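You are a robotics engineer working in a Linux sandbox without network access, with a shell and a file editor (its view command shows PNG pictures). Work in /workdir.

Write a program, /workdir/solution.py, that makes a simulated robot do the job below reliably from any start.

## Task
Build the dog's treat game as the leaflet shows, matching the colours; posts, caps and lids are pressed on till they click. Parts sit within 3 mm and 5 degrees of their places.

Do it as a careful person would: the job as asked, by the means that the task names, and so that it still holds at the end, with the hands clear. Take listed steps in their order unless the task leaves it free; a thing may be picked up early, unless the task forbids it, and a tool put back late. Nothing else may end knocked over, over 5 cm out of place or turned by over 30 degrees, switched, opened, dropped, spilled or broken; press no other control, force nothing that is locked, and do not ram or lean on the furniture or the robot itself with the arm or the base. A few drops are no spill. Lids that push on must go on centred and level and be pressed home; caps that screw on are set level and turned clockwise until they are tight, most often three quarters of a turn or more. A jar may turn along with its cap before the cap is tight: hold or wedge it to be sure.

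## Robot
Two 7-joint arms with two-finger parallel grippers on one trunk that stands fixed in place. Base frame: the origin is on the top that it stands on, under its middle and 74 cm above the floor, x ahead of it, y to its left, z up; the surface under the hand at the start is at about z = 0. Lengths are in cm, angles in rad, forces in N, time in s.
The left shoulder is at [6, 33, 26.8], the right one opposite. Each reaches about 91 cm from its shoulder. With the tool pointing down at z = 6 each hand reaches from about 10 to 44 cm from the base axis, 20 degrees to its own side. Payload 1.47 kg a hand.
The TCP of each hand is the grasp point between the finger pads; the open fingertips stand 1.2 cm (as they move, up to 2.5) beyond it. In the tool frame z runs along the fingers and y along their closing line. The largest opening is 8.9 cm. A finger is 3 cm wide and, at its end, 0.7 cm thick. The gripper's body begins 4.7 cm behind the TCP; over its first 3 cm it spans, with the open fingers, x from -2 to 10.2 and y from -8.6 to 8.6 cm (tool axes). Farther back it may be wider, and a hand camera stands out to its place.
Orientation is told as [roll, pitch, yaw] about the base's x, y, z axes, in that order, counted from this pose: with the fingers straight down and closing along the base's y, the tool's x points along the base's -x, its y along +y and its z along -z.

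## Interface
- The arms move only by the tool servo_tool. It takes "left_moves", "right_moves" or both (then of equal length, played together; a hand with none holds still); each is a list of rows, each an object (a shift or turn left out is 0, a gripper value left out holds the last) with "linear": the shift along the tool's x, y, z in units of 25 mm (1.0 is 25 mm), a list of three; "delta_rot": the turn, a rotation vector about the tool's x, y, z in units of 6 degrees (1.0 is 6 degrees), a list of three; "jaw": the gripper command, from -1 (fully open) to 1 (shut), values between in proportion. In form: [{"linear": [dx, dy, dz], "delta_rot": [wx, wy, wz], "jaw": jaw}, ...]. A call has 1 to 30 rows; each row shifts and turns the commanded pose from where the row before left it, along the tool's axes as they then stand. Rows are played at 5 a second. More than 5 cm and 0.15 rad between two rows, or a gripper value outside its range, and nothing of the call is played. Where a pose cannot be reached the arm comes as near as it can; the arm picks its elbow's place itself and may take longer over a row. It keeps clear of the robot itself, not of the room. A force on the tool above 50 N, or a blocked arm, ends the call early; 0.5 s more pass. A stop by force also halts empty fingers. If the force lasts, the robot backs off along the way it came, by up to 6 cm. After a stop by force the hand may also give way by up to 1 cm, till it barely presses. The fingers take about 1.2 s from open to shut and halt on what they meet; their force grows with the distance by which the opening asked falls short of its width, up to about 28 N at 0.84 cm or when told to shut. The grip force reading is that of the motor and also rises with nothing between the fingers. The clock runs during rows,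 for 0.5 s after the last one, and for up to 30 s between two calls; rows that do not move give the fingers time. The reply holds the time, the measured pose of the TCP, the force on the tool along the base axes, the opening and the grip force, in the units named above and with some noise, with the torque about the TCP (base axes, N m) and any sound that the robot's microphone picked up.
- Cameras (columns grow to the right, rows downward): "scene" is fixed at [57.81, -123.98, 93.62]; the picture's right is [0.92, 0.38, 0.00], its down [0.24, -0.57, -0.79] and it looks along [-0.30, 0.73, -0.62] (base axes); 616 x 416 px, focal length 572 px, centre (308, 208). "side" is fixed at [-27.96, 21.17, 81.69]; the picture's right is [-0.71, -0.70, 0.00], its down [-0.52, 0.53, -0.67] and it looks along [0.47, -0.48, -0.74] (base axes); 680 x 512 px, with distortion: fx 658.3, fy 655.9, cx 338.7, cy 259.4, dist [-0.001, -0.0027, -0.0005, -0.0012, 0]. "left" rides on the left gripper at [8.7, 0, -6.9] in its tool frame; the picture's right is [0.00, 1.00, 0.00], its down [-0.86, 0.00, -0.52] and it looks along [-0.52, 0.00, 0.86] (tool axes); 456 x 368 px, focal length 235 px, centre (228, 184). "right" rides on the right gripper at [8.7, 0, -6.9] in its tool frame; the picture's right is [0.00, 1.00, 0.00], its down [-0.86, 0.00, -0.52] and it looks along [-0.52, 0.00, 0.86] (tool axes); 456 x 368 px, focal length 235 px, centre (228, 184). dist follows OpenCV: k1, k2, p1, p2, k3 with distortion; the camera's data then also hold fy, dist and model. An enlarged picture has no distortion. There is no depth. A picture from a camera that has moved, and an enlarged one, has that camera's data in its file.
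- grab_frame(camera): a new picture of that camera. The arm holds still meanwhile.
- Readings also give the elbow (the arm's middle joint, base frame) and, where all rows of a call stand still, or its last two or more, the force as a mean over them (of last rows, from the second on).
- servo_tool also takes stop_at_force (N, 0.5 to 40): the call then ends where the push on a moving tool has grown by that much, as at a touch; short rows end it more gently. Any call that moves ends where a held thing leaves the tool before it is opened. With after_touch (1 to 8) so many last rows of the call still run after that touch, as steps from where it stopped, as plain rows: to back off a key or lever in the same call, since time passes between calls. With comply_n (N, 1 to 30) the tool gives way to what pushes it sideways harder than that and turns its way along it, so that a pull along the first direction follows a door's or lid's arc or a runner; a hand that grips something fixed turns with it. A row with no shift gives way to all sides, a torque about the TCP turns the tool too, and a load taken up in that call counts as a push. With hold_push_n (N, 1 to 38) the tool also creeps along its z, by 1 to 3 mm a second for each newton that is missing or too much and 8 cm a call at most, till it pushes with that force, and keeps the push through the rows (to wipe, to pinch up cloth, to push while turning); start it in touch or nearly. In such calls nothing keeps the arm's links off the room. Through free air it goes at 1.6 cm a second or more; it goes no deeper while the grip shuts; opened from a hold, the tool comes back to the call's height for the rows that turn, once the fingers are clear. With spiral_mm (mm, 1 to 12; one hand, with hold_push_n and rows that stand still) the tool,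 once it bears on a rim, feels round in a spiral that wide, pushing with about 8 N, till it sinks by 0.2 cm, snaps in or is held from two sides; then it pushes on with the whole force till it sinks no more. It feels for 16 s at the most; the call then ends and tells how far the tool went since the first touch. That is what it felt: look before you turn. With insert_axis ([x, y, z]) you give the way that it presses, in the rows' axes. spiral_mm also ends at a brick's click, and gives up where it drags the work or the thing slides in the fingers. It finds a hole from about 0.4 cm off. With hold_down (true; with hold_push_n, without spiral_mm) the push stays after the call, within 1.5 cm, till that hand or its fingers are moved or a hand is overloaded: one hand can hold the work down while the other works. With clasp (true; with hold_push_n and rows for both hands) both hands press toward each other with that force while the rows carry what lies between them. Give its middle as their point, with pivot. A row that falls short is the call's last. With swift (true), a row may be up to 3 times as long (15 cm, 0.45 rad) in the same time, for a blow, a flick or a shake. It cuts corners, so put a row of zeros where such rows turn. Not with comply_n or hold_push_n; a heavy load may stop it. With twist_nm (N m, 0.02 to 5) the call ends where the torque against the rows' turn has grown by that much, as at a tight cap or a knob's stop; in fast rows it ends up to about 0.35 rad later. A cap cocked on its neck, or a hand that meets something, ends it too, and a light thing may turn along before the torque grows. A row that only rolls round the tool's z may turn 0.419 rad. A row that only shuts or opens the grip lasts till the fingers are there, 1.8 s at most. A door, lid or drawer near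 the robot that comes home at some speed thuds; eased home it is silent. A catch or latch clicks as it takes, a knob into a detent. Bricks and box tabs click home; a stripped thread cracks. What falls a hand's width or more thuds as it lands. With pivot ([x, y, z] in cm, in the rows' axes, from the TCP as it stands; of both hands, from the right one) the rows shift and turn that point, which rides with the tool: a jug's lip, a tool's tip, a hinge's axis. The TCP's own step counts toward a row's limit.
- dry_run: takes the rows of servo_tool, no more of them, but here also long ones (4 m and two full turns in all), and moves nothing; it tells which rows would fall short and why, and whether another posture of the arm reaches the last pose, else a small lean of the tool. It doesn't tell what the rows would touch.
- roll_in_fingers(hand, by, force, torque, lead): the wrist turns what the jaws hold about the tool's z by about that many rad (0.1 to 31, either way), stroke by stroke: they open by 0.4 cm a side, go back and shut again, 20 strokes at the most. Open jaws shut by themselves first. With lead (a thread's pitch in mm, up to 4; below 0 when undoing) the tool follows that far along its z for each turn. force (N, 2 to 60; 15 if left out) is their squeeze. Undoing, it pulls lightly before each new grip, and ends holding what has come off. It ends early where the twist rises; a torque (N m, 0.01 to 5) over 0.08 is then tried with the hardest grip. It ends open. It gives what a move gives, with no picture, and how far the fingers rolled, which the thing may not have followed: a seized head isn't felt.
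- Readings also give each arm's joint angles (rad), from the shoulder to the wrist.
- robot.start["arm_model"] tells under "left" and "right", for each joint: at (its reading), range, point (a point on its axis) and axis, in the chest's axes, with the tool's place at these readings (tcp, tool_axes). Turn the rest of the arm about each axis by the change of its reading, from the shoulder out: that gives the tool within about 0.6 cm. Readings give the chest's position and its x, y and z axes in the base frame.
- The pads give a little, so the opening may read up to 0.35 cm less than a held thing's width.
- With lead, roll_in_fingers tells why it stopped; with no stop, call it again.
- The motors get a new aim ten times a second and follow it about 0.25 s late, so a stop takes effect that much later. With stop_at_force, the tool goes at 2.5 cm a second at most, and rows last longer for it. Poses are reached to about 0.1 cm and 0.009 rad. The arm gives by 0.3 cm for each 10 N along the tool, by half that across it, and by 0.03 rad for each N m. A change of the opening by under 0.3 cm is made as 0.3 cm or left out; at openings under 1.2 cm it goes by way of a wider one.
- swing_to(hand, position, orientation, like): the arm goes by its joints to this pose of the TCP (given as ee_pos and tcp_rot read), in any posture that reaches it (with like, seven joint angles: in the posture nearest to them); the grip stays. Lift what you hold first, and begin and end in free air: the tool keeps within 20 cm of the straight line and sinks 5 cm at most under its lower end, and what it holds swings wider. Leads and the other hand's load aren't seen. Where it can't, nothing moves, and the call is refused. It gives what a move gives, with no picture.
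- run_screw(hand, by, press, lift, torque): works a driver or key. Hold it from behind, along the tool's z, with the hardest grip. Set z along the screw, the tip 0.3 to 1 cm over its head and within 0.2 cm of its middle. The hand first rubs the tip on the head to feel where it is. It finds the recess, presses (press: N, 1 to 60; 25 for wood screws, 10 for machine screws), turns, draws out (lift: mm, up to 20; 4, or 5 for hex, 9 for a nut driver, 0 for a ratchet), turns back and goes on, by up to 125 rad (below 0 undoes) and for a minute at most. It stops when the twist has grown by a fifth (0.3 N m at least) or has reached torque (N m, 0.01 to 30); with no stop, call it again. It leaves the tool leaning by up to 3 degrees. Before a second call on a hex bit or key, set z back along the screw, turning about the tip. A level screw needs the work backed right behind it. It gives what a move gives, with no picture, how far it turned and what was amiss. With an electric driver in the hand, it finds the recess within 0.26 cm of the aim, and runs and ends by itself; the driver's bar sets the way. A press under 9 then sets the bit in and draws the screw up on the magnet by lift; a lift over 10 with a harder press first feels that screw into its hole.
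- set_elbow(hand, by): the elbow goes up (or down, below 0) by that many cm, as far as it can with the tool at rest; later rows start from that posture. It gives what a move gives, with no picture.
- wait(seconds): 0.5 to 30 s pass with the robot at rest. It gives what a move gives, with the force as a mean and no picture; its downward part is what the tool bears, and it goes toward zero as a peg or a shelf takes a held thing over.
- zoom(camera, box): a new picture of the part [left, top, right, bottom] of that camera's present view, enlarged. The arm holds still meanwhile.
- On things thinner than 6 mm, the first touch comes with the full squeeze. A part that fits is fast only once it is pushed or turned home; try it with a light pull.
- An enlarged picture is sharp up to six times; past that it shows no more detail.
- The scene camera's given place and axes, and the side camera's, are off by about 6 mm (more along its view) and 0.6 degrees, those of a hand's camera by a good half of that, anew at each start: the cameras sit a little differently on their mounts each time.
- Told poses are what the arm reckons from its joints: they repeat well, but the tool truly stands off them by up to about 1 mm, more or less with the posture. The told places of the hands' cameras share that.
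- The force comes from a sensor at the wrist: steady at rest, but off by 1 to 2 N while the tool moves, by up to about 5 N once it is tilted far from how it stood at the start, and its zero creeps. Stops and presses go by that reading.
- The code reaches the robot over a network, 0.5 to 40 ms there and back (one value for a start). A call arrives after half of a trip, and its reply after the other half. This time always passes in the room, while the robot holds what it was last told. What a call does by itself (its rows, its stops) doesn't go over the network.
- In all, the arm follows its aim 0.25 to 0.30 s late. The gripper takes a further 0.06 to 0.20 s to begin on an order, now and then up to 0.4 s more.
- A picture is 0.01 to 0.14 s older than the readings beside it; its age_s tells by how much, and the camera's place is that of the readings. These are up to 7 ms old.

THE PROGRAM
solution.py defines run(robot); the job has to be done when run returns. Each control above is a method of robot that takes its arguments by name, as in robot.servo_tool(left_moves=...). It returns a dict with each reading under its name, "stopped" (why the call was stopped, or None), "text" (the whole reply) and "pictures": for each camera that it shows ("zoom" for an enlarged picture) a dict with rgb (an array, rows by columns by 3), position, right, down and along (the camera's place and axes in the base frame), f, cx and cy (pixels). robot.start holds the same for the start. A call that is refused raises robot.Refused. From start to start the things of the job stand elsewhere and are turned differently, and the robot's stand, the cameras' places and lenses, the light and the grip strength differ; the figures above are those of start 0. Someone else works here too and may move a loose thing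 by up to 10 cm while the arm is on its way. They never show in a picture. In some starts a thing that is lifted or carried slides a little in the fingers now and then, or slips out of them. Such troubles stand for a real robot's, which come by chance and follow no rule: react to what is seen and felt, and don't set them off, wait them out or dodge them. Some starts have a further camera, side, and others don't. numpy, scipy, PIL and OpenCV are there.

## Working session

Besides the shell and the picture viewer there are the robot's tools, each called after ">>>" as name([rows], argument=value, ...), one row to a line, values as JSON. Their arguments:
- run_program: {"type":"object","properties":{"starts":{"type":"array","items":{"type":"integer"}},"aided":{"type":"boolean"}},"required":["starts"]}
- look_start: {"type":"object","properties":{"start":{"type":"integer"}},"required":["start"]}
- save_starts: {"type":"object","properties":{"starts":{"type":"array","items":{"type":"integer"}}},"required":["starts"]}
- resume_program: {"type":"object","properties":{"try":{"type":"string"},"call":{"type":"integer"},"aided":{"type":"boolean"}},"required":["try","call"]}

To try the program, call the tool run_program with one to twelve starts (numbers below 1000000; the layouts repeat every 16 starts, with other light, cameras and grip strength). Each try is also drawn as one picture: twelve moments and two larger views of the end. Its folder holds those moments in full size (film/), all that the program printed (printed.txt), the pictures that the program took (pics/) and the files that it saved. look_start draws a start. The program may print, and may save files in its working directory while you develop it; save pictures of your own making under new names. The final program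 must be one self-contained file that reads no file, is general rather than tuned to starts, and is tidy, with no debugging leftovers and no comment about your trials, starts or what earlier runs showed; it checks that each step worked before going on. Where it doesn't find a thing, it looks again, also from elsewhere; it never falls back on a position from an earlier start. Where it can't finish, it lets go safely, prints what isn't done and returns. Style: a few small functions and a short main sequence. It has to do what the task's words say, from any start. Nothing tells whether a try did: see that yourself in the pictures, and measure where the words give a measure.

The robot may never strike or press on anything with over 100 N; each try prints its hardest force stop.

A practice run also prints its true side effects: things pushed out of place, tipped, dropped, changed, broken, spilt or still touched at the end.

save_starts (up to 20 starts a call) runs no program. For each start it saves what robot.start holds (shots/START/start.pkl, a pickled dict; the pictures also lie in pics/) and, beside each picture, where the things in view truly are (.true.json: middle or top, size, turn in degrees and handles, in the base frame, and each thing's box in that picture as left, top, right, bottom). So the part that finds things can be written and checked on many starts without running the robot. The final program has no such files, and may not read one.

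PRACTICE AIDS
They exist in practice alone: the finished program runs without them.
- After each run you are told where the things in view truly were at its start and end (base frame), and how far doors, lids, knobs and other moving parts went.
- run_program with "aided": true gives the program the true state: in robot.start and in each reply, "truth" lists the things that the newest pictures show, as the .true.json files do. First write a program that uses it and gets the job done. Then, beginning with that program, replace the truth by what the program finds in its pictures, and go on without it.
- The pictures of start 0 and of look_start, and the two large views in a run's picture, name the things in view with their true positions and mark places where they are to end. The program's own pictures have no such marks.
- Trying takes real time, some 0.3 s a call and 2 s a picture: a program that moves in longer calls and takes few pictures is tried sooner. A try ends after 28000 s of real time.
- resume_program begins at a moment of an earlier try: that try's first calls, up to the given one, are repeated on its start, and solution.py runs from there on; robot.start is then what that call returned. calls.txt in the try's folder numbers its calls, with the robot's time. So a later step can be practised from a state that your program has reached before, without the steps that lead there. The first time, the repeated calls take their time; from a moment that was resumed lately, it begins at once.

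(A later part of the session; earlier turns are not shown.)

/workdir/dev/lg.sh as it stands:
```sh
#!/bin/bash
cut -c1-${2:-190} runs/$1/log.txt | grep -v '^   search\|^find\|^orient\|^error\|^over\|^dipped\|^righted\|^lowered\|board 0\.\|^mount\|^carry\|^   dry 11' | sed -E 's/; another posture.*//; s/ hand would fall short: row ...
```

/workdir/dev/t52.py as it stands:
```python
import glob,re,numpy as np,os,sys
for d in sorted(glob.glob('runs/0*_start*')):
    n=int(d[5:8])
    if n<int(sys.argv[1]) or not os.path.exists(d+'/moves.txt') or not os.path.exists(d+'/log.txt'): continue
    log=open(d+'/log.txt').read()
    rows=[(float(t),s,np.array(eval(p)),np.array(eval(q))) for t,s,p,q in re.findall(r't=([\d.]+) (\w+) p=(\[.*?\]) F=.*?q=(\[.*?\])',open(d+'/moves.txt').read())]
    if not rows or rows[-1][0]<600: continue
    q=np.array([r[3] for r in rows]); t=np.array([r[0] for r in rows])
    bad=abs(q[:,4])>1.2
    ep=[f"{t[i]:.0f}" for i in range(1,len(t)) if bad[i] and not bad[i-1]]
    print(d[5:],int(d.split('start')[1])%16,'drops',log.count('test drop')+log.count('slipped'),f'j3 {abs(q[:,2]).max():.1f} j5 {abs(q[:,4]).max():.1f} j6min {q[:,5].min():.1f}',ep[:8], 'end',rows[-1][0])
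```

>>> run_program(starts=[125,154,156,157,158,144,148,151], aided=true)

```text
start 125: the program ran to its end; ended at 804 s after 553 calls; force stops 0; side effects: none; picture: runs/068_start125/film.png
truly, at the start (base frame, cm): treat game board middle [25.8, -22.1, 1.4], turned -92.0 degrees; green cup middle [36.2, -43.4, 2.3], turned 86.0 degrees; green cup middle [31.0, -56.7, 2.3], turned 86.0 degrees; green cup middle [30.9, -68.7, 2.3], turned 93.0 degrees; treat tube middle [19.6, -45.2, 5.0], turned -87.0 degrees; treat tube middle [22.0, -57.2, 5.0], turned -82.0 degrees; red post middle [8.4, 6.3, 6.0], turned -56.0 degrees; red post cap middle [17.0, 7.8, 1.0], turned -98.0 degrees; yellow post middle [9.1, -7.3, 6.0], turned -124.0 degrees; yellow post cap middle [20.1, -3.2, 1.0], turned -94.0 degrees; blue post middle [8.5, -15.0, 6.0], turned -67.0 degrees; blue post cap middle [29.9, 1.0, 1.0], turned -88.0 degrees; orange lid middle [41.3, 2.3, 0.8], turned 72.0 degrees; orange lid middle [40.3, 10.6, 0.8], turned 64.0 degrees; leaflet middle [55.0, -24.6, 13.3], turned -81.0 degrees
truly, at the end (base frame, cm): treat game board middle [25.8, -21.8, 1.4], turned -92.0 degrees; green cup middle [21.2, -31.2, 4.2], turned 92.0 degrees; green cup middle [21.7, -12.0, 4.2], turned -104.0 degrees; green cup middle [21.4, -21.6, 4.2], turned -73.0 degrees; treat tube middle [29.7, -26.7, 9.1], turned 89.0 degrees; treat tube middle [29.8, -17.1, 9.1], turned 88.0 degrees; red post middle [30.0, -12.3, 6.9], turned -92.0 degrees; red post cap middle [30.0, -12.3, 12.7], turned -91.0 degrees; yellow post middle [29.8, -21.9, 6.9], turned -92.0 degrees; yellow post cap middle [29.8, -21.9, 12.7], turned -92.0 degrees; blue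 post middle [29.5, -31.5, 6.9], turned -93.0 degrees; blue post cap middle [29.5, -31.5, 12.8], turned -92.0 degrees; orange lid middle [29.8, -17.1, 13.8], turned 100.0 degrees; orange lid middle [29.7, -26.7, 13.8], turned 88.0 degrees
The game is built.

start 154: the program ran to its end; ended at 1188 s after 777 calls; force stops 0; side effects: none; picture: runs/068_start154/film.png
truly, at the start (base frame, cm): treat game board middle [23.8, -23.0, 1.4], turned -81.0 degrees; green cup middle [29.3, -43.3, 2.3], turned 101.0 degrees; green cup middle [35.5, -56.5, 2.3], turned 71.0 degrees; green cup middle [30.6, -66.9, 2.3], turned 81.0 degrees; treat tube middle [18.5, -46.7, 5.0], turned -70.0 degrees; treat tube middle [21.8, -64.2, 5.0], turned -118.0 degrees; red post middle [17.4, 15.8, 6.0], turned -114.0 degrees; red post cap middle [15.7, 6.2, 1.0], turned -51.0 degrees; yellow post middle [8.7, 2.8, 6.0], turned -57.0 degrees; yellow post cap middle [24.3, 4.5, 1.0], turned -85.0 degrees; blue post middle [12.5, -3.2, 6.0], turned -115.0 degrees; blue post cap middle [20.0, -1.6, 1.0], turned -84.0 degrees; orange lid middle [43.5, -0.8, 0.8], turned 98.0 degrees; orange lid middle [26.4, 14.3, 0.8], turned 107.0 degrees; leaflet middle [62.0, -23.5, 13.3], turned -98.0 degrees
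truly, at the end (base frame, cm): treat game board middle [23.7, -23.0, 1.4], turned -80.0 degrees; green cup middle [21.1, -33.2, 4.2], turned 116.0 degrees; green cup middle [19.4, -23.8, 4.2], turned 161.0 degrees; green cup middle [17.7, -14.2, 4.2], turned -116.0 degrees; treat tube middle [28.5, -27.1, 9.1], turned 100.0 degrees; treat tube middle [26.7, -17.6, 9.1], turned 100.0 degrees; red post middle [26.0, -12.9, 6.9], turned -80.0 degrees; red post cap middle [26.0, -12.9, 12.7], turned 10.0 degrees; yellow post middle [27.6, -22.3, 6.9], turned -80.0 degrees; yellow post cap middle [27.6, -22.3, 12.7], turned -80.0 degrees; blue post middle [29.3, -31.8, 6.9], turned 100.0 degrees; blue post cap middle [29.3, -31.8, 12.7], turned 100.0 degrees; orange lid middle [26.7, -17.6, 13.8], turned 159.0 degrees; orange lid middle [28.5, -27.1, 13.8], turned 133.0 degrees
blue cap: it slipped out of the fingers
green cup: it slipped out of the fingers
green cup: it slipped out of the fingers
The game is built.

start 156: the program ran to its end; ended at 888 s after 593 calls; force stops 0; side effects: none; picture: runs/068_start156/film.png
truly, at the start (base frame, cm): treat game board middle [24.1, -23.1, 1.4], turned -79.0 degrees; green cup middle [30.7, -44.8, 2.3], turned 97.0 degrees; green cup middle [31.8, -56.4, 2.3], turned 90.0 degrees; green cup middle [42.1, -64.8, 2.3], turned 105.0 degrees; treat tube middle [21.9, -48.2, 5.0], turned -98.0 degrees; treat tube middle [13.6, -63.8, 5.0], turned -114.0 degrees; red post middle [10.1, 0.3, 6.0], turned -111.0 degrees; red post cap middle [24.1, 13.2, 1.0], turned -93.0 degrees; yellow post middle [17.0, 8.7, 6.0], turned -114.0 degrees; yellow post cap middle [29.3, 3.3, 1.0], turned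 -63.0 degrees; blue post middle [17.6, -0.8, 6.0], turned -77.0 degrees; blue post cap middle [39.2, -9.8, 1.0], turned -109.0 degrees; orange lid middle [47.8, -3.0, 0.8], turned 78.0 degrees; orange lid middle [37.2, 14.5, 0.8], turned 83.0 degrees; leaflet middle [56.5, -37.3, 13.3], turned -107.0 degrees
truly, at the end (base frame, cm): treat game board middle [24.1, -23.0, 1.4], turned -79.0 degrees; green cup middle [21.8, -33.4, 4.2], turned 51.0 degrees; green cup middle [19.9, -23.8, 4.2], turned -20.0 degrees; green cup middle [18.1, -14.4, 4.2], turned -67.0 degrees; treat tube middle [27.1, -17.7, 9.1], turned 101.0 degrees; treat tube middle [29.0, -27.0, 9.1], turned 101.0 degrees; red post middle [26.1, -12.8, 6.9], turned 101.0 degrees; red post cap middle [26.1, -12.8, 12.7], turned -79.0 degrees; yellow post middle [28.0, -22.3, 6.9], turned -79.0 degrees; yellow post cap middle [28.0, -22.3, 12.7], turned 11.0 degrees; blue post middle [29.9, -31.7, 6.9], turned 101.0 degrees; blue post cap middle [29.9, -31.7, 12.7], turned -79.0 degrees; orange lid middle [27.1, -17.7, 13.8], turned 148.0 degrees; orange lid middle [29.0, -27.0, 13.8], turned 131.0 degrees
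blue cap: it is not where it was
The game is built.

start 157: the program ran to its end; ended at 879 s after 590 calls; force stops 0; side effects: none; picture: runs/068_start157/film.png
truly, at the start (base frame, cm): treat game board middle [25.8, -22.1, 1.4], turned -92.0 degrees; green cup middle [36.2, -43.4, 2.3], turned 86.0 degrees; green cup middle [31.0, -56.7, 2.3], turned 86.0 degrees; green cup middle [30.9, -68.7, 2.3], turned 93.0 degrees; treat tube middle [19.6, -45.2, 5.0], turned -87.0 degrees; treat tube middle [22.0, -57.2, 5.0], turned -82.0 degrees; red post middle [8.4, 6.3, 6.0], turned -56.0 degrees; red post cap middle [17.0, 7.8, 1.0], turned -98.0 degrees; yellow post middle [9.1, -7.3, 6.0], turned -124.0 degrees; yellow post cap middle [20.1, -3.2, 1.0], turned -94.0 degrees; blue post middle [8.5, -15.0, 6.0], turned -67.0 degrees; blue post cap middle [29.9, 1.0, 1.0], turned -88.0 degrees; orange lid middle [41.3, 2.3, 0.8], turned 72.0 degrees; orange lid middle [40.3, 10.6, 0.8], turned 64.0 degrees; leaflet middle [55.0, -24.6, 13.3], turned -81.0 degrees
truly, at the end (base frame, cm): treat game board middle [25.7, -21.7, 1.4], turned -92.0 degrees; green cup middle [21.4, -21.5, 4.2], turned -118.0 degrees; green cup middle [21.7, -11.9, 4.2], turned -113.0 degrees; green cup middle [21.1, -31.2, 4.2], turned -46.0 degrees; treat tube middle [29.6, -26.6, 9.1], turned 88.0 degrees; treat tube middle [29.9, -17.2, 9.1], turned 88.0 degrees; red post middle [30.0, -12.3, 6.9], turned -92.0 degrees; red post cap middle [30.0, -12.3, 12.7], turned -92.0 degrees; yellow post middle [29.7, -21.9, 6.9], turned 88.0 degrees; yellow post cap middle [29.7, -21.9, 12.7], turned -92.0 degrees; blue post middle [29.5, -31.5, 6.9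], turned -92.0 degrees; blue post cap middle [29.5, -31.5, 12.7], turned -92.0 degrees; orange lid middle [29.6, -26.6, 13.8], turned 103.0 degrees; orange lid middle [29.9, -17.2, 13.8], turned 82.0 degrees
The game is built.

start 158: the program ran to its end; ended at 888 s after 603 calls; force stops 0; side effects: none; picture: runs/068_start158/film.png
truly, at the start (base frame, cm): treat game board middle [24.0, -26.5, 1.4], turned -92.0 degrees; green cup middle [38.2, -35.4, 2.3], turned 62.0 degrees; green cup middle [39.3, -44.3, 2.3], turned 94.0 degrees; green cup middle [33.6, -66.3, 2.3], turned 117.0 degrees; treat tube middle [16.7, -48.6, 5.0], turned -58.0 degrees; treat tube middle [14.0, -62.6, 5.0], turned -85.0 degrees; red post middle [12.4, 9.9, 6.0], turned -83.0 degrees; red post cap middle [21.5, 11.0, 1.0], turned -113.0 degrees; yellow post middle [9.3, -6.2, 6.0], turned -61.0 degrees; yellow post cap middle [41.3, -6.8, 1.0], turned -77.0 degrees; blue post middle [15.0, -7.2, 6.0], turned -61.0 degrees; blue post cap middle [22.6, -6.9, 1.0], turned -103.0 degrees; orange lid middle [37.5, 2.9, 0.8], turned 98.0 degrees; orange lid middle [46.2, 9.8, 0.8], turned 105.0 degrees; leaflet middle [59.2, -32.8, 13.3], turned -83.0 degrees
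truly, at the end (base frame, cm): treat game board middle [24.0, -26.2, 1.4], turned -92.0 degrees; green cup middle [19.9, -16.4, 4.2], turned -141.0 degrees; green cup middle [19.8, -26.0, 4.2], turned -164.0 degrees; green cup middle [19.5, -35.5, 4.2], turned -3.0 degrees; treat tube middle [27.9, -31.2, 9.1], turned 88.0 degrees; treat tube middle [28.2, -21.7, 9.1], turned 88.0 degrees; red post middle [28.3, -16.7, 6.9], turned -92.0 degrees; red post cap middle [28.3, -16.7, 12.7], turned -91.0 degrees; yellow post middle [28.0, -26.3, 6.9], turned -92.0 degrees; yellow post cap middle [28.0, -26.3, 12.7], turned -2.0 degrees; blue post middle [27.7, -35.9, 6.9], turned 89.0 degrees; blue post cap middle [27.7, -35.9, 12.8], turned 89.0 degrees; orange lid middle [27.9, -31.2, 13.8], turned 129.0 degrees; orange lid middle [28.2, -21.7, 13.8], turned 148.0 degrees
green cup: it slipped out of the fingers
The game is built.

start 144: the program ran to its end; ended at 886 s after 600 calls; force stops 0; side effects: none; picture: runs/068_start144/film.png
truly, at the start (base frame, cm): treat game board middle [27.2, -27.0, 1.4], turned -91.0 degrees; green cup middle [33.1, -47.0, 2.3], turned 82.0 degrees; green cup middle [32.3, -54.8, 2.3], turned 71.0 degrees; green cup middle [23.0, -58.8, 2.3], turned 129.0 degrees; treat tube middle [22.1, -48.7, 5.0], turned -74.0 degrees; treat tube middle [8.7, -62.0, 5.0], turned -79.0 degrees; red post middle [11.9, 0.7, 6.0], turned -62.0 degrees; red post cap middle [26.6, 15.2, 1.0], turned -108.0 degrees; yellow post middle [22.6, 8.8, 6.0], turned -110.0 degrees; yellow post cap middle [21.0, -0.1, 1.0], turned -88.0 degrees; blue post middle [15.1, -4.7, 6.0], turned -101.0 degrees; blue post cap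 middle [40.0, -9.6, 1.0], turned -117.0 degrees; orange lid middle [30.3, -7.6, 0.8], turned 99.0 degrees; orange lid middle [45.2, -0.3, 0.8], turned 118.0 degrees; leaflet middle [61.7, -22.0, 13.3], turned -88.0 degrees
truly, at the end (base frame, cm): treat game board middle [27.3, -27.0, 1.4], turned -91.0 degrees; green cup middle [23.1, -17.3, 4.2], turned -82.0 degrees; green cup middle [23.0, -26.9, 4.2], turned -103.0 degrees; green cup middle [22.7, -36.7, 4.2], turned 79.0 degrees; treat tube middle [31.4, -22.3, 9.1], turned 89.0 degrees; treat tube middle [31.2, -32.1, 9.1], turned 89.0 degrees; red post middle [31.5, -17.5, 6.9], turned -91.0 degrees; red post cap middle [31.5, -17.5, 12.7], turned -92.0 degrees; yellow post middle [31.3, -27.1, 6.9], turned -91.0 degrees; yellow post cap middle [31.3, -27.1, 12.7], turned -91.0 degrees; blue post middle [31.0, -36.7, 6.9], turned 89.0 degrees; blue post cap middle [31.0, -36.8, 12.8], turned 89.0 degrees; orange lid middle [31.2, -32.1, 13.8], turned 99.0 degrees; orange lid middle [31.4, -22.3, 13.8], turned 168.0 degrees
The game is built.

start 148: the program ran to its end; ended at 853 s after 571 calls; force stops 0; side effects: none; picture: runs/068_start148/film.png
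truly, at the start (base frame, cm): treat game board middle [25.8, -26.7, 1.4], turned -81.0 degrees; green cup middle [37.3, -48.9, 2.3], turned 88.0 degrees; green cup middle [29.9, -55.5, 2.3], turned 114.0 degrees; green cup middle [24.7, -64.4, 2.3], turned 61.0 degrees; treat tube middle [17.4, -49.6, 5.0], turned -98.0 degrees; treat tube middle [14.2, -62.3, 5.0], turned -99.0 degrees; red post middle [12.4, 8.0, 6.0], turned -99.0 degrees; red post cap middle [17.8, 0.6, 1.0], turned -62.0 degrees; yellow post middle [10.2, -5.2, 6.0], turned -94.0 degrees; yellow post cap middle [16.3, -6.3, 1.0], turned -71.0 degrees; blue post middle [10.3, -10.4, 6.0], turned -86.0 degrees; blue post cap middle [34.3, -6.1, 1.0], turned -54.0 degrees; orange lid middle [27.3, 5.5, 0.8], turned 71.0 degrees; orange lid middle [39.3, 1.0, 0.8], turned 81.0 degrees; leaflet middle [57.6, -24.0, 13.3], turned -82.0 degrees
truly, at the end (base frame, cm): treat game board middle [25.9, -26.8, 1.4], turned -81.0 degrees; green cup middle [20.1, -18.0, 4.2], turned -93.0 degrees; green cup middle [23.1, -37.1, 4.2], turned 36.0 degrees; green cup middle [21.7, -27.7, 4.2], turned 163.0 degrees; treat tube middle [29.1, -21.6, 9.1], turned 99.0 degrees; treat tube middle [30.7, -30.7, 9.1], turned -81.0 degrees; red post middle [28.3, -16.7, 6.9], turned -80.0 degrees; red post cap middle [28.3, -16.7, 12.7], turned -80.0 degrees; yellow post middle [29.9, -26.2, 6.9], turned -81.0 degrees; yellow post cap middle [29.8, -26.2, 12.8], turned -80.0 degrees; blue post middle [31.4, -35.6, 6.9], turned 99.0 degrees; blue post cap middle [31.4, -35.6, 12.7], turned -171.0 degrees; orange lid middle [29.1, -21.6, 13.8], turned 106.0 degrees; orange lid middle [30.7, -30.7, 13.8], turned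 -37.0 degrees
The game is built.

start 151: the program ran to its end; ended at 1090 s after 864 calls; force stops 0; side effects: hiding cup1 is still touched; picture: runs/068_start151/film.png
truly, at the start (base frame, cm): treat game board middle [24.6, -23.3, 1.4], turned -103.0 degrees; green cup middle [33.8, -45.8, 2.3], turned 106.0 degrees; green cup middle [22.3, -47.2, 2.3], turned 97.0 degrees; green cup middle [39.9, -58.5, 2.3], turned 108.0 degrees; treat tube middle [14.1, -49.5, 5.0], turned -105.0 degrees; treat tube middle [21.9, -62.7, 5.0], turned -78.0 degrees; red post middle [12.3, 11.4, 6.0], turned -73.0 degrees; red post cap middle [23.7, 15.0, 1.0], turned -122.0 degrees; yellow post middle [11.7, 2.5, 6.0], turned -120.0 degrees; yellow post cap middle [41.4, -5.9, 1.0], turned -70.0 degrees; blue post middle [21.4, -2.9, 6.0], turned -90.0 degrees; blue post cap middle [29.1, -0.6, 1.0], turned -88.0 degrees; orange lid middle [43.2, 2.1, 0.8], turned 85.0 degrees; orange lid middle [33.4, 10.6, 0.8], turned 118.0 degrees; leaflet middle [59.7, -24.2, 13.3], turned -93.0 degrees
truly, at the end (base frame, cm): treat game board middle [24.7, -23.2, 1.4], turned -103.0 degrees; green cup middle [20.5, -22.1, 4.2], turned -105.0 degrees; green cup middle [18.4, -31.5, 7.4], turned -62.0 degrees; green cup middle [22.8, -12.7, 4.2], turned -74.0 degrees; treat tube middle [27.5, -28.8, 9.1], turned 77.0 degrees; treat tube middle [29.8, -19.4, 9.1], turned 77.0 degrees; red post middle [30.9, -14.8, 6.9], turned -103.0 degrees; red post cap middle [30.9, -14.8, 12.7], turned -103.0 degrees; yellow post middle [28.6, -24.1, 6.9], turned 77.0 degrees; yellow post cap middle [28.6, -24.1, 12.7], turned -14.0 degrees; blue post middle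 [26.4, -33.5, 6.9], turned -103.0 degrees; blue post cap middle [26.4, -33.5, 12.8], turned -103.0 degrees; orange lid middle [27.5, -28.8, 13.8], turned 131.0 degrees; orange lid middle [29.8, -19.4, 13.8], turned 141.0 degrees; leaflet middle [59.7, -24.2, 13.3], turned -93.0 degrees
green cup: it slipped out of the fingers
green cup: stopped in row 3 (right hand): the force on the tool changed by as much as was asked; the commanded pose now lies on the row's line, as far along as the tool got
green cup: the right hand fell short of its aim
green cup: the right hand fell short of its aim
green cup: the right hand fell short of its aim
green cup: the right hand fell short of its aim
green cup: the right hand fell short of its aim
green cup: the right hand fell short of its aim
green cup: the right hand fell short of its aim
green cup: the right hand fell short of its aim
green cup: the right hand fell short of its aim
green cup: the right hand fell short of its aim
green cup: the right hand fell short of its aim
the kit: the right hand fell short of its aim
the kit: the right hand fell short of its aim
the kit: the right hand fell short of its aim
Not done: green cup
```

```bash
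cd /workdir; cp dev/final_v8.py solution.py; python3 dev/t52.py 68; bash dev/lg.sh 068_start151 200 | tail -52 | head -42; T=$(grep "TROUBLE 1 " runs/068_start151/log.txt | sed -E 's/.*t=([0-9.]+).*/\1/'); T2=$(grep "TROUBLE 4 " runs/068_start151/log.txt | sed -E 's/.*t=([0-9.]+).*/\1/'); awk -v a=$T -v b=$T2 '{t=substr($1,3)+0; if(t>=b-50&&t<=b) print}' runs/068_start151/moves.txt | sed -E 's/ gap=[0-9.]*//; s/ right//' | cut -c1-200
```

```text
068_start125 13 drops 0 j3 3.0 j5 1.0 j6min 0.4 [] end 804.2
068_start144 0 drops 0 j3 0.9 j5 0.8 j6min 0.4 [] end 886.3
068_start148 4 drops 0 j3 1.5 j5 1.4 j6min 0.4 ['790'] end 852.5
068_start151 7 drops 1 j3 1.7 j5 1.4 j6min 0.5 ['839'] end 1090.1
068_start154 10 drops 3 j3 1.6 j5 1.3 j6min 0.4 ['939'] end 1187.9
068_start156 12 drops 0 j3 1.7 j5 1.0 j6min 0.4 [] end 888.3
068_start157 13 drops 0 j3 1.6 j5 1.0 j6min 0.4 [] end 879.4
068_start158 14 drops 1 j3 1.8 j5 0.9 j6min 0.5 [] end 888.3
 dry 1 right: the arm would meet the robot's body; short by 22.2 cm and 0.0 rad; no clear posture reaches the last pose from here)
 dry 1 right: the arm would meet the robot's body; short by 22.2 cm and 0.0 rad
 dry 1 right: the arm would meet the robot's body; short by 21.9 cm and 0.0 rad
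 dry 1 right: the arm would meet the robot's body; short by 22.1 cm and 0.0 rad
 dry 1 right: the arm would meet the robot's body; short by 28.0 cm and 0.0 rad; no clear posture reaches the last pose from here)
 dry 1 right: the arm would meet the robot's body; short by 27.9 cm and 0.0 rad
 dry 1 right: the arm would meet the robot's body; short by 25.6 cm and 0.0 rad
 dry 1 right: the arm would meet the robot's body; short by 28.0 cm and 0.0 rad
 dry 1 right: the arm would meet the robot's body; short by 37.3 cm and 0.0 rad
 dry 1 right: the arm would meet the robot's body; short by 37.4 cm and 0.0 rad
 dry 1 right: the arm would meet the robot's body; short by 34.9 cm and 0.0 rad
 dry 1 right: the arm would meet the robot's body; short by 37.3 cm and 0.0 rad
TROUBLE 13 t=1078.4 green cup the right hand fell short of its aim
 dry 1 right: the arm would meet the robot's body; short by 34.4 cm and 0.0 rad
 dry 1 right: the arm would meet the robot's body; short by 34.4 cm and 0.0 rad
 dry 1 right: the arm would meet the robot's body; short by 34.3 cm and 0.0 rad
 dry 1 right: the arm would meet the robot's body; short by 34.4 cm and 0.0 rad
 dry 1 right: the arm would meet the robot's body; short by 43.5 cm and 0.0 rad
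 dry 1 right: the arm would meet the robot's body; short by 43.5 cm and 0.0 rad
 dry 1 right: the arm would meet the robot's body; short by 41.4 cm and 0.0 rad
 dry 1 right: the arm would meet the robot's body; short by 43.6 cm and 0.0 rad
 dry 1 right: the arm would meet the robot's body; short by 58.1 cm and 0.0 rad
 dry 1 right: the arm would meet the robot's body; short by 58.1 cm and 0.0 rad
 dry 1 right: the arm would meet the robot's body; short by 55.5 cm and 0.0 rad; no clear posture reaches the last pose from here; it does with the tool turned by
 dry 1 right: the arm would meet the robot's body; short by 58.1 cm and 0.0 rad
TROUBLE 14 t=1080.4 None the right hand fell short of its aim
 dry 1 right: the arm would meet the robot's body; short by 22.2 cm and 0.0 rad; no clear posture reaches the last pose from here)
 dry 1 right: the arm would meet the robot's body; short by 22.2 cm and 0.0 rad
 dry 1 right: the arm would meet the robot's body; short by 21.9 cm and 0.0 rad
 dry 1 right: the arm would meet the robot's body; short by 22.1 cm and 0.0 rad
 dry 1 right: the arm would meet the robot's body; short by 28.0 cm and 0.0 rad; no clear posture reaches the last pose from here)
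 dry 1 right: the arm would meet the robot's body; short by 27.9 cm and 0.0 rad
 dry 1 right: the arm would meet the robot's body; short by 25.6 cm and 0.0 rad
 dry 1 right: the arm would meet the robot's body; short by 28.0 cm and 0.0 rad
 dry 1 right: the arm would meet the robot's body; short by 37.3 cm and 0.0 rad
 dry 1 right: the arm would meet the robot's body; short by 37.4 cm and 0.0 rad
 dry 1 right: the arm would meet the robot's body; short by 34.9 cm and 0.0 rad
 dry 1 right: the arm would meet the robot's body; short by 37.3 cm and 0.0 rad
TROUBLE 15 t=1085.2 None the right hand fell short of its aim
 dry 1 right: the arm would meet the robot's body; short by 22.2 cm and 0.0 rad; no clear posture reaches the last pose from here)
 dry 1 right: the arm would meet the robot's body; short by 22.2 cm and 0.0 rad
 dry 1 right: the arm would meet the robot's body; short by 21.9 cm and 0.0 rad
t=984.8 p=[29.23, -69.46, 35.95] F=[0.7, 1.0, -0.6] q=[-0.557, -0.525, -0.449, 2.26, -0.016, 0.942, 0.012] el=[-4.2, -29.31, 54.51]  []
t=986.2 p=[29.26, -69.45, 35.94] F=[0.8, 0.8, -0.5] q=[-0.805, -0.48, -0.253, 2.258, 0.14, 0.951, -0.108] el=[-1.22, -27.39, 55.1]  []
t=990.4 p=[47.14, -46.25, 35.96] F=[0.5, 0.6, -0.6] q=[-0.574, -0.487, 0.298, 2.255, -0.091, 0.955, 0.068] el=[-0.9, -26.71, 55.01]  []
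t=991.5 p=[47.14, -46.28, 35.95] F=[0.4, 0.7, -0.6] q=[-0.574, -0.487, 0.298, 2.255, -0.091, 0.955, 0.068] el=[-0.91, -26.7, 55.11]  []
t=999.8 p=[47.14, -46.28, 35.95] F=[0.4, 0.7, -0.6] q=[-0.576, -0.483, 0.302, 2.25, -0.098, 0.96, 0.072] el=[-0.8, -26.69, 55.08]  []
t=1003.4 p=[41.36, -65.63, 14.18] F=[1.0, 1.0, -0.8] q=[-0.545, 0.147, -0.379, 2.18, 0.667, 0.902, -1.922] el=[12.8, -39.41, 55.1]  []
t=1004.5 p=[41.35, -65.62, 14.16] F=[1.0, 1.0, -0.9] q=[-0.545, 0.147, -0.379, 2.182, 0.667, 0.901, -1.92] el=[12.8, -39.41, 55.1]  []
t=1008.9 p=[41.35, -65.62, 14.16] F=[1.1, 1.1, -1.0] q=[-0.545, 0.147, -0.379, 2.182, 0.667, 0.901, -1.92] el=[12.8, -39.41, 55.1]  []
t=1009.6 p=[41.39, -65.72, 14.26] F=[1.0, 1.0, -1.0] q=[-0.546, 0.15, -0.38, 2.175, 0.663, 0.908, -1.927] el=[12.8, -39.42, 55.0]  []
t=1012.2 p=[43.27, -64.58, 9.75] F=[1.1, 0.9, -0.6] q=[-0.532, 0.25, -0.333, 2.189, 0.771, 0.81, -1.991] el=[15.49, -40.6, 54.01]  []
t=1013.4 p=[43.25, -64.58, 9.74] F=[1.1, 0.8, -0.6] q=[-0.532, 0.25, -0.333, 2.19, 0.771, 0.81, -1.991] el=[15.49, -40.6, 54.01]  []
t=1015.8 p=[44.72, -63.66, 6.13] F=[0.9, 0.9, -0.8] q=[-0.529, 0.339, -0.288, 2.182, 0.864, 0.74, -2.049] el=[17.78, -41.6, 52.78]  []
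t=1017.1 p=[44.73, -63.66, 6.14] F=[1.2, 0.9, -0.6] q=[-0.529, 0.339, -0.288, 2.182, 0.864, 0.74, -2.049] el=[17.78, -41.6, 52.78]  []
t=1018.9 p=[44.71, -63.59, 9.17] F=[1.1, 0.9, -1.3] q=[-0.515, 0.267, -0.311, 2.183, 0.791, 0.784, -1.976] el=[16.21, -40.6, 53.69]  []
t=1020.5 p=[44.63, -63.6, 23.87] F=[1.2, 1.0, -1.1] q=[-0.496, 0.016, -0.358, 2.056, 0.527, 1.061, -1.679] el=[9.9, -37.19, 56.01]  []
t=1024.9 p=[18.64, -31.93, 19.83] F=[-0.2, -0.4, -0.3] q=[-0.25, -1.087, -0.195, 2.892, 0.159, 1.637, -2.318] el=[-17.09, -28.19, 44.99]  []
t=1026.0 p=[18.64, -31.92, 19.85] F=[-0.1, -0.4, -0.3] q=[-0.25, -1.087, -0.195, 2.892, 0.159, 1.639, -2.318] el=[-17.09, -28.19, 44.99]  []
t=1028.8 p=[18.22, -31.94, 11.32] F=[-0.1, -0.1, -0.3] q=[-0.351, -1.173, -0.202, 3.163, 0.134, 1.403, -2.452] el=[-17.91, -25.4, 42.9]  []
t=1029.7 p=[18.28, -31.93, 11.21] F=[0.0, -0.1, -0.5] q=[-0.415, -1.154, -0.112, 3.161, 0.208, 1.407, -2.515] el=[-16.8, -23.59, 43.39]  []
t=1031.8 p=[18.28, -31.93, 11.22] F=[0.1, -0.1, -0.5] q=[-0.414, -1.155, -0.112, 3.161, 0.208, 1.407, -2.515] el=[-16.8, -23.59, 43.39]  []
t=1032.6 p=[18.28, -31.93, 11.22] F=[-0.1, -0.2, -0.5] q=[-0.414, -1.155, -0.112, 3.161, 0.208, 1.407, -2.515] el=[-16.8, -23.59, 43.39]  []
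t=1033.3 p=[18.28, -31.93, 11.21] F=[0.0, -0.2, -0.4] q=[-0.414, -1.155, -0.112, 3.161, 0.208, 1.407, -2.515] el=[-16.8, -23.59, 43.39]  []
t=1034.6 p=[18.28, -31.93, 11.22] F=[0.1, -0.1, -0.4] q=[-0.414, -1.155, -0.112, 3.161, 0.208, 1.407, -2.515] el=[-16.8, -23.59, 43.39]  []
```

View /workdir/runs/068_start151/film.png

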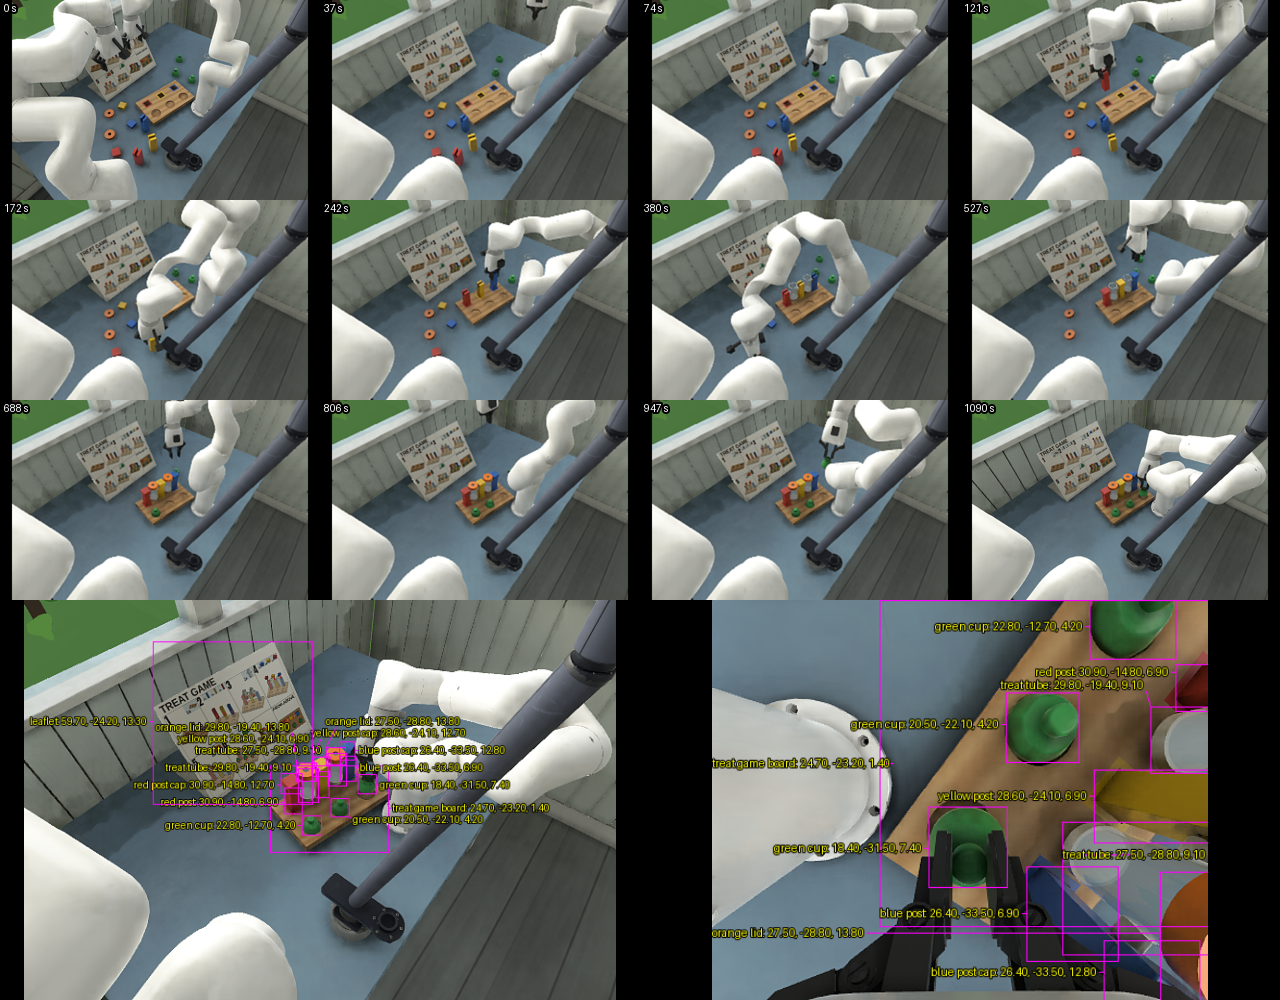

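```bash
cd /workdir; bash dev/lg.sh 068_start151 200 | grep -v "^ dry 1 " | tail -44 | head -32;  T=$(grep "TROUBLE 2 " runs/068_start151/log.txt | sed -E 's/.*t=([0-9.]+).*/\1/'); awk -v b=$T '{t=substr($1,3)+0; if(t>=b-14&&t<=b+6) print}' runs/068_start151/moves.txt | sed -E 's/ gap=[0-9.]*//; s/ right//' | cut -c1-200; grep " 102[4-9]\.[0-9] s\| 103[0-3]\.[0-9] s" runs/068_start151/calls.txt
```

```text
no reach right 104.33 [49.23 -0.65 6.2 1.41 0.44 -0.07] [12.57 0.17 8.01 -1.84 -0.45 0.12] False
 dry 25 right: the arm would meet the robot's body; short by 2.6 cm and 0.0 rad; no clear posture reaches the last pose from here; it does with the tool turned 
no reach right 106.08 [49.4 -0.63 6.12 -1.75 -0.29 0.06] [12.62 0.1 7.94 2.16 0.24 0.16] False
 dry 25 right: the arm would meet the robot's body; short by 2.4 cm and 0.0 rad; no clear posture reaches the last pose from here; it does with the tool turned 
no reach right 106.21 [49.68 -0.63 6.12 0.34 -0.11 0.28] [12.66 0.1 7.94 -0.86 0.22 0.19] False
 dry 25 right: the arm would meet the robot's body; short by 2.6 cm and 0.0 rad; no clear posture reaches the last pose from here)
no reach right 109.32 [49.63 -0.64 6.14 -0.7 0.18 0.24] [12.59 0.1 7.95 -1.11 0.28 0.13] False
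 dry 25 right: the arm would meet the robot's body; short by 5.1 cm and 0.0 rad; no clear posture reaches the last pose from here)
no reach right 109.87 [49.18 -0.65 6.12 1.41 0.74 -0.12] [12.49 0.05 7.92 1.68 0.76 0.08] False
 dry 25 right: the arm would meet the robot's body; short by 2.6 cm and 0.0 rad; no clear posture reaches the last pose from here)
no reach right 110.96 [49.16 -0.66 5.98 1.42 0.89 -0.14] [12.64 0.04 7.78 1.82 0.89 0.22] False
 dry 25 right: the arm would meet the robot's body; short by 3.9 cm and 0.0 rad; no clear posture reaches the last pose from here; it does with the tool tur
no reach right 112.77 [49.21 -0.65 6.19 1.41 0.59 -0.09] [12.7 0.18 8. -1.98 -0.56 0.24] False
plan green cup right 4.64 stand [49.33 -0.64 5.83 -0.18 -0.01 0. ] [49. -0.66 5.8 1.3 0. -0. ]
fit#77 t=898.9 green cup 0.98 [ 45.05 -63.49 2.3 ] 149.55
plan green cup right 112.69 build [49.79 -0.65 6.16 1.17 -0.48 0.2 ] [12.63 0.07 8.01 -1.22 0.49 0.18]
fit#78 t=912.9 green cup 0.89 [ 44.93 -63.56 2.3 ] -166.02
plan green cup right 102.77 build [49.59 -0.65 6.16 1.42 -0.51 0.08] [12.63 0.07 8.01 -1.22 0.49 0.18]
last look 0.88 0.15
fit#79 t=937.9 green cup 0.84 [ 18.39 -31.27 15.9 ] 84.51 [ 2.45 -0.03 5.81][-42.69 -11.9 145.32] [2.42 0.01 5.6 ][-38.95 -10.3 145.75]
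TROUBLE 2 t=941.9 green cup stopped in row 3 (right hand): the force on the tool changed by as much as was asked; the commanded pose now lies on the row's line, as far along as the tool got
set down [ 0.02 -0.01 -0.07] [-0.58 0.49 0.16 1.93 -0.7 1.08 -0.73]
fit#83 t=991.5 green cup 0.98 [ 45.19 -63.3 2.15] 2.23 [ 45.15 -63.26 -0.15][0.82 0.88 2.22]
 truth green cup [ 0.09 0. -0.15] 0 1
===== green cup
plan green cup right 113.59 build [49.34 -0.67 6.16 1.23 0.42 -0.15] [12.6 0.08 8.01 1.91 0.43 0.15]
fit#84 t=1004.5 green cup 1.00 [ 45.14 -63.32 2.3 ] 2.47
plan green cup right 103.59 build [49.32 -0.67 6.16 1.24 0.43 -0.15] [12.6 0.08 8.01 1.91 0.43 0.15]
last look 1.00 0.06
fit#85 t=1026.0 green cup 0.93 [ 18.48 -31.44 15.96] 83.97 [-2.27 0.07 5.78][ -7.29 25.43 -29.34] [-2.22 0.02 5.75][ -6.99 25.37 -29.57]
TROUBLE 3 t=1029.7 green cup the right hand fell short of its aim
TROUBLE 4 t=1034.6 green cup the right hand fell short of its aim
t=929.5 p=[45.48, -63.15, 9.19] F=[-1.2, -0.8, 0.0] q=[-0.639, 0.412, 0.201, 1.944, -0.644, 1.096, -0.822] el=[19.81, -42.02, 51.61]  []
t=931.1 p=[45.41, -63.19, 23.74] F=[-1.1, -0.9, -0.1] q=[-0.627, 0.218, 0.213, 1.785, -0.532, 1.393, -1.018] el=[15.81, -38.78, 54.29]  []
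t=936.7 p=[18.72, -32.11, 19.83] F=[-0.2, -0.4, -0.1] q=[-0.737, -0.986, 0.155, 2.852, 0.368, 1.745, 0.445] el=[-9.41, -17.91, 47.3]  []
t=937.9 p=[18.73, -32.11, 19.86] F=[-0.1, -0.4, -0.2] q=[-0.737, -0.986, 0.155, 2.85, 0.368, 1.745, 0.445] el=[-9.41, -17.91, 47.3]  []
t=940.6 p=[18.49, -32.71, 11.2] F=[0.0, -0.3, -0.2] q=[-0.768, -0.803, 0.126, 3.047, 0.417, 1.422, 0.244] el=[-6.1, -20.39, 50.9]  []
t=941.9 p=[18.55, -32.77, 10.35] F=[-0.2, -0.1, -0.2] q=[-0.761, -0.773, 0.129, 3.06, 0.426, 1.379, 0.234] el=[-5.7, -21.0, 51.4] stopped in row 3 (right hand): the force on the tool changed by as muc
t=944.0 p=[18.55, -32.76, 10.35] F=[0.0, -0.4, 0.0] q=[-0.759, -0.773, 0.129, 3.06, 0.426, 1.379, 0.234] el=[-5.7, -21.0, 51.4]  []
t=944.7 p=[18.55, -32.76, 10.35] F=[0.0, -0.5, 0.0] q=[-0.759, -0.773, 0.129, 3.06, 0.426, 1.379, 0.234] el=[-5.7, -21.0, 51.4]  []
t=946.5 p=[18.6, -32.83, 31.0] F=[0.0, -0.4, -0.4] q=[-0.78, -0.932, 0.03, 2.539, 0.349, 2.033, 0.429] el=[-8.39, -18.5, 48.49]  []
t=947.4 p=[18.61, -32.84, 30.96] F=[0.1, -0.3, -0.5] q=[-0.78, -0.932, 0.03, 2.541, 0.351, 2.033, 0.429] el=[-8.39, -18.5, 48.49]  []
652 1024.9 s servo_tool
653 1026.0 s wait
654 1026.0 s grab_frame
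655 1026.2 s zoom
656 1026.5 s zoom
657 1028.8 s servo_tool
658 1029.7 s servo_tool
659 1031.8 s wait
660 1032.6 s servo_tool
661 1033.3 s servo_tool
662 1033.4 s dry_run
663 1033.4 s dry_run
664 1033.5 s dry_run
665 1033.5 s dry_run
666 1033.5 s dry_run
667 1033.6 s dry_run
668 1033.6 s dry_run
669 1033.7 s dry_run
670 1033.7 s dry_run
671 1033.7 s dry_run
672 1033.8 s dry_run
673 1033.8 s dry_run
```

```bash
cd /workdir; bash dev/lg.sh 068_start151 220 | grep -v "^ dry 1 " | grep -n "" | awk -F: '/===== green cup/{c++} c>=3' | head -36 | cut -c1-200; for r in 014_start7 020_start55 034_start87 037_start103 057_start7 056_start7; do [ -f runs/$r/log.txt ] && { echo "# $r"; bash dev/lg.sh $r 200 | grep "plan green\|no reach\|TROUBLE" | tail -4; }; done; ls -d runs/*_start{7,23,39,55,71,87,103,4007,5007,6007} 2>/dev/null
```

```text
108:===== green cup
109: dry 25 right: the arm would meet the robot's body; short by 5.7 cm and 0.0 rad
110:no reach right 12.88 [21.9 -0.76 5.79 1.89 0.85 0.28] [12.61 0.2 7.83 -1.74 -0.89 0.16] False
111: dry 25 right: the arm would meet the robot's body; short by 0.6 cm and 0.105 rad
112:no reach right 14.92 [21.4 -0.75 5.92 1.36 0.73 -0.15] [12.58 0.19 7.96 -1.73 -0.74 0.12] False
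113: dry 25 right: the arm would meet the robot's body; short by 5.8 cm and 0.0 rad
114:no reach right 17.31 [21.81 -0.75 5.99 1.88 0.57 0.18] [12.56 0.18 8.03 -1.72 -0.59 0.09] False
115: dry 25 right: the arm would meet the robot's body; short by 1.4 cm and 0.0 rad; no clear posture reaches the last pose from here; it does with the tool turned by [0.0,
116:no reach right 21.48 [21.9 -0.76 5.79 1.89 0.85 0.28] [12.42 0.04 7.83 1.56 0.9 -0.01] False
117:plan green cup right 100.58 build [22.22 -0.71 6. 0.27 -0.14 0.5 ] [12.63 0.17 8.05 1.3 -0.5 0.14]
118:fit#73 t=758.0 green cup 0.89 [ 22.19 -47.05 2.3 ] 26.23
119:plan green cup right 90.58 build [22.08 -0.71 6.16 0.12 -0.06 0.52] [12.63 0.17 8.05 1.3 -0.5 0.14]
120:last look 0.88 0.21
121: ! t=775.7 stopped in row 5 (right hand): the held thing left the tool; the commanded pose is now the measured one ['heard: thud']
122:TROUBLE 1 t=775.7 green cup it slipped out of the fingers
123:fit#75 t=807.2 green cup 0.80 [ 26.16 -51.94 1.79] 22.31 [ 24.87 -50.22 2.6 ][-55.54 41.57 -0.3 ]
124: truth green cup [ 0.06 0.06 -0.01] 112 111
125:===== green cup
126:plan green cup right 18.00 stand [27.69 -0.75 3.03 -0.17 0.09 0.51] [49. -0.66 3.16 1.3 1.01 -0.28]
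127:fit#76 t=818.3 green cup 0.83 [ 25.92 -51.7 1.88] 18.51
128:plan green cup right 8.02 stand [27.35 -0.75 3.03 -0.19 0.1 0.51] [49. -0.66 3.16 1.3 1.01 -0.28]
129:last look 0.86 0.16
130:set down [-0.07 -0.04 -0.18] [-0.71 0.65 -0.37 2.05 1.37 1.34 -2.67]
131: dry 25 right: the arm would meet the robot's body; short by 2.5 cm and 0.0 rad; no clear posture reaches the last pose from here)
132:no reach right 100.65 [49.56 -0.65 6.2 -1.21 0.48 0.19] [12.59 0.17 8.01 1.29 -0.51 0.14] False
133: dry 25 right: the arm would meet the robot's body; short by 5.7 cm and 0.0 rad; no clear posture reaches the last pose from here)
134:no reach right 104.33 [49.23 -0.65 6.2 1.41 0.44 -0.07] [12.57 0.17 8.01 -1.84 -0.45 0.12] False
135: dry 25 right: the arm would meet the robot's body; short by 2.6 cm and 0.0 rad; no clear posture reaches the last pose from here; it does with the tool turned by [0.157, -0.192, -
136:no reach right 106.08 [49.4 -0.63 6.12 -1.75 -0.29 0.06] [12.62 0.1 7.94 2.16 0.24 0.16] False
137: dry 25 right: the arm would meet the robot's body; short by 2.4 cm and 0.0 rad; no clear posture reaches the last pose from here; it does with the tool turned by [0.175, -0.175, -
138:no reach right 106.21 [49.68 -0.63 6.12 0.34 -0.11 0.28] [12.66 0.1 7.94 -0.86 0.22 0.19] False
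139: dry 25 right: the arm would meet the robot's body; short by 2.6 cm and 0.0 rad; no clear posture reaches the last pose from here)
140:no reach right 109.32 [49.63 -0.64 6.14 -0.7 0.18 0.24] [12.59 0.1 7.95 -1.11 0.28 0.13] False
141: dry 25 right: the arm would meet the robot's body; short by 5.1 cm and 0.0 rad; no clear posture reaches the last pose from here)
142:no reach right 109.87 [49.18 -0.65 6.12 1.41 0.74 -0.12] [12.49 0.05 7.92 1.68 0.76 0.08] False
143: dry 25 right: the arm would meet the robot's body; short by 2.6 cm and 0.0 rad; no clear posture reaches the last pose from here)
# 014_start7
plan green cup right 1.38 [42.36 -0.65 5.78 0.11 -0. -0. ] [25.95 0.88 7.68 1.51 0. -0. ]
plan green cup right 1.45 [42.37 -0.65 5.66 -0.13 -0. 0. ] [25.95 0.88 7.68 1.51 0. -0. ]
plan green cup right 3.89 [30.86 -0.43 6.07 -0.08 0.02 0.3 ] [18.11 0.65 8.01 1.21 -0.28 0.11]
plan green cup right 3.97 [30.9 -0.43 5.94 -0.09 0.03 0.3 ] [18.11 0.65 8.01 1.21 -0.28 0.11]
# 020_start55
TROUBLE 3 t=964.1 green cup stopped in row 3 (right hand): the force on the tool changed by as much as was asked; the commanded pose now lies on the row's line, as far along as the tool got
plan green cup right 51.23 True [48.12 -0.66 6.15 0.04 0.02 -0.6 ] [12.57 0.18 7.95 -1.74 -0.59 0.1 ]
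no reach right 41.24 [48.07 -0.66 6.02 0.24 0.14 -0.58] [12.57 0.18 7.95 -1.74 -0.59 0.1 ] False
plan green cup right 47.50 True [47.93 -0.66 5.95 0.24 0.18 -0.73] [12.6 0.2 7.88 -1.76 -0.74 0.13]
# 034_start87
no reach right 12.04 [21.77 -0.76 5.87 1.79 0.88 0.2 ] [12.32 0.21 7.9 -1.75 -0.89 0.16] False
no reach right 13.10 [21.71 -0.75 6.07 1.78 0.59 0.12] [12.37 0.18 8.1 -1.85 -0.58 0.17] False
plan green cup right 13.60 build [22.2 -0.71 6.08 0.17 -0.09 0.51] [12.35 0.17 8.11 1.29 -0.5 0.14]
plan green cup right 3.60 build [22.06 -0.71 5.94 0.15 -0.08 0.51] [12.35 0.17 8.11 1.3 -0.5 0.14]
# 037_start103
no reach right 14.43 [30.27 -0.45 6.03 1.02 0.64 -0.39] [12.54 0.2 7.98 -1.74 -0.74 0.12] False
no reach right 16.99 [30.35 -0.45 6.1 1.02 0.51 -0.31] [12.52 0.19 8.05 -1.73 -0.59 0.09] False
plan green cup right 100.95 build [31.38 -0.43 6.11 -0.05 0.03 0.52] [12.59 0.18 8.06 1.29 -0.5 0.14]
plan green cup right 90.98 build [31.15 -0.43 5.9 -0.07 0.04 0.52] [12.59 0.18 8.06 1.29 -0.5 0.14]
runs/010_start7
runs/014_start7
runs/017_start7
runs/018_start7
runs/019_start7
runs/020_start55
runs/023_start55
runs/024_start71
runs/025_start71
runs/034_start87
runs/037_start103
runs/038_start4007
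runs/041_start5007
runs/055_start7
runs/057_start23
runs/058_start23
runs/059_start6007
```

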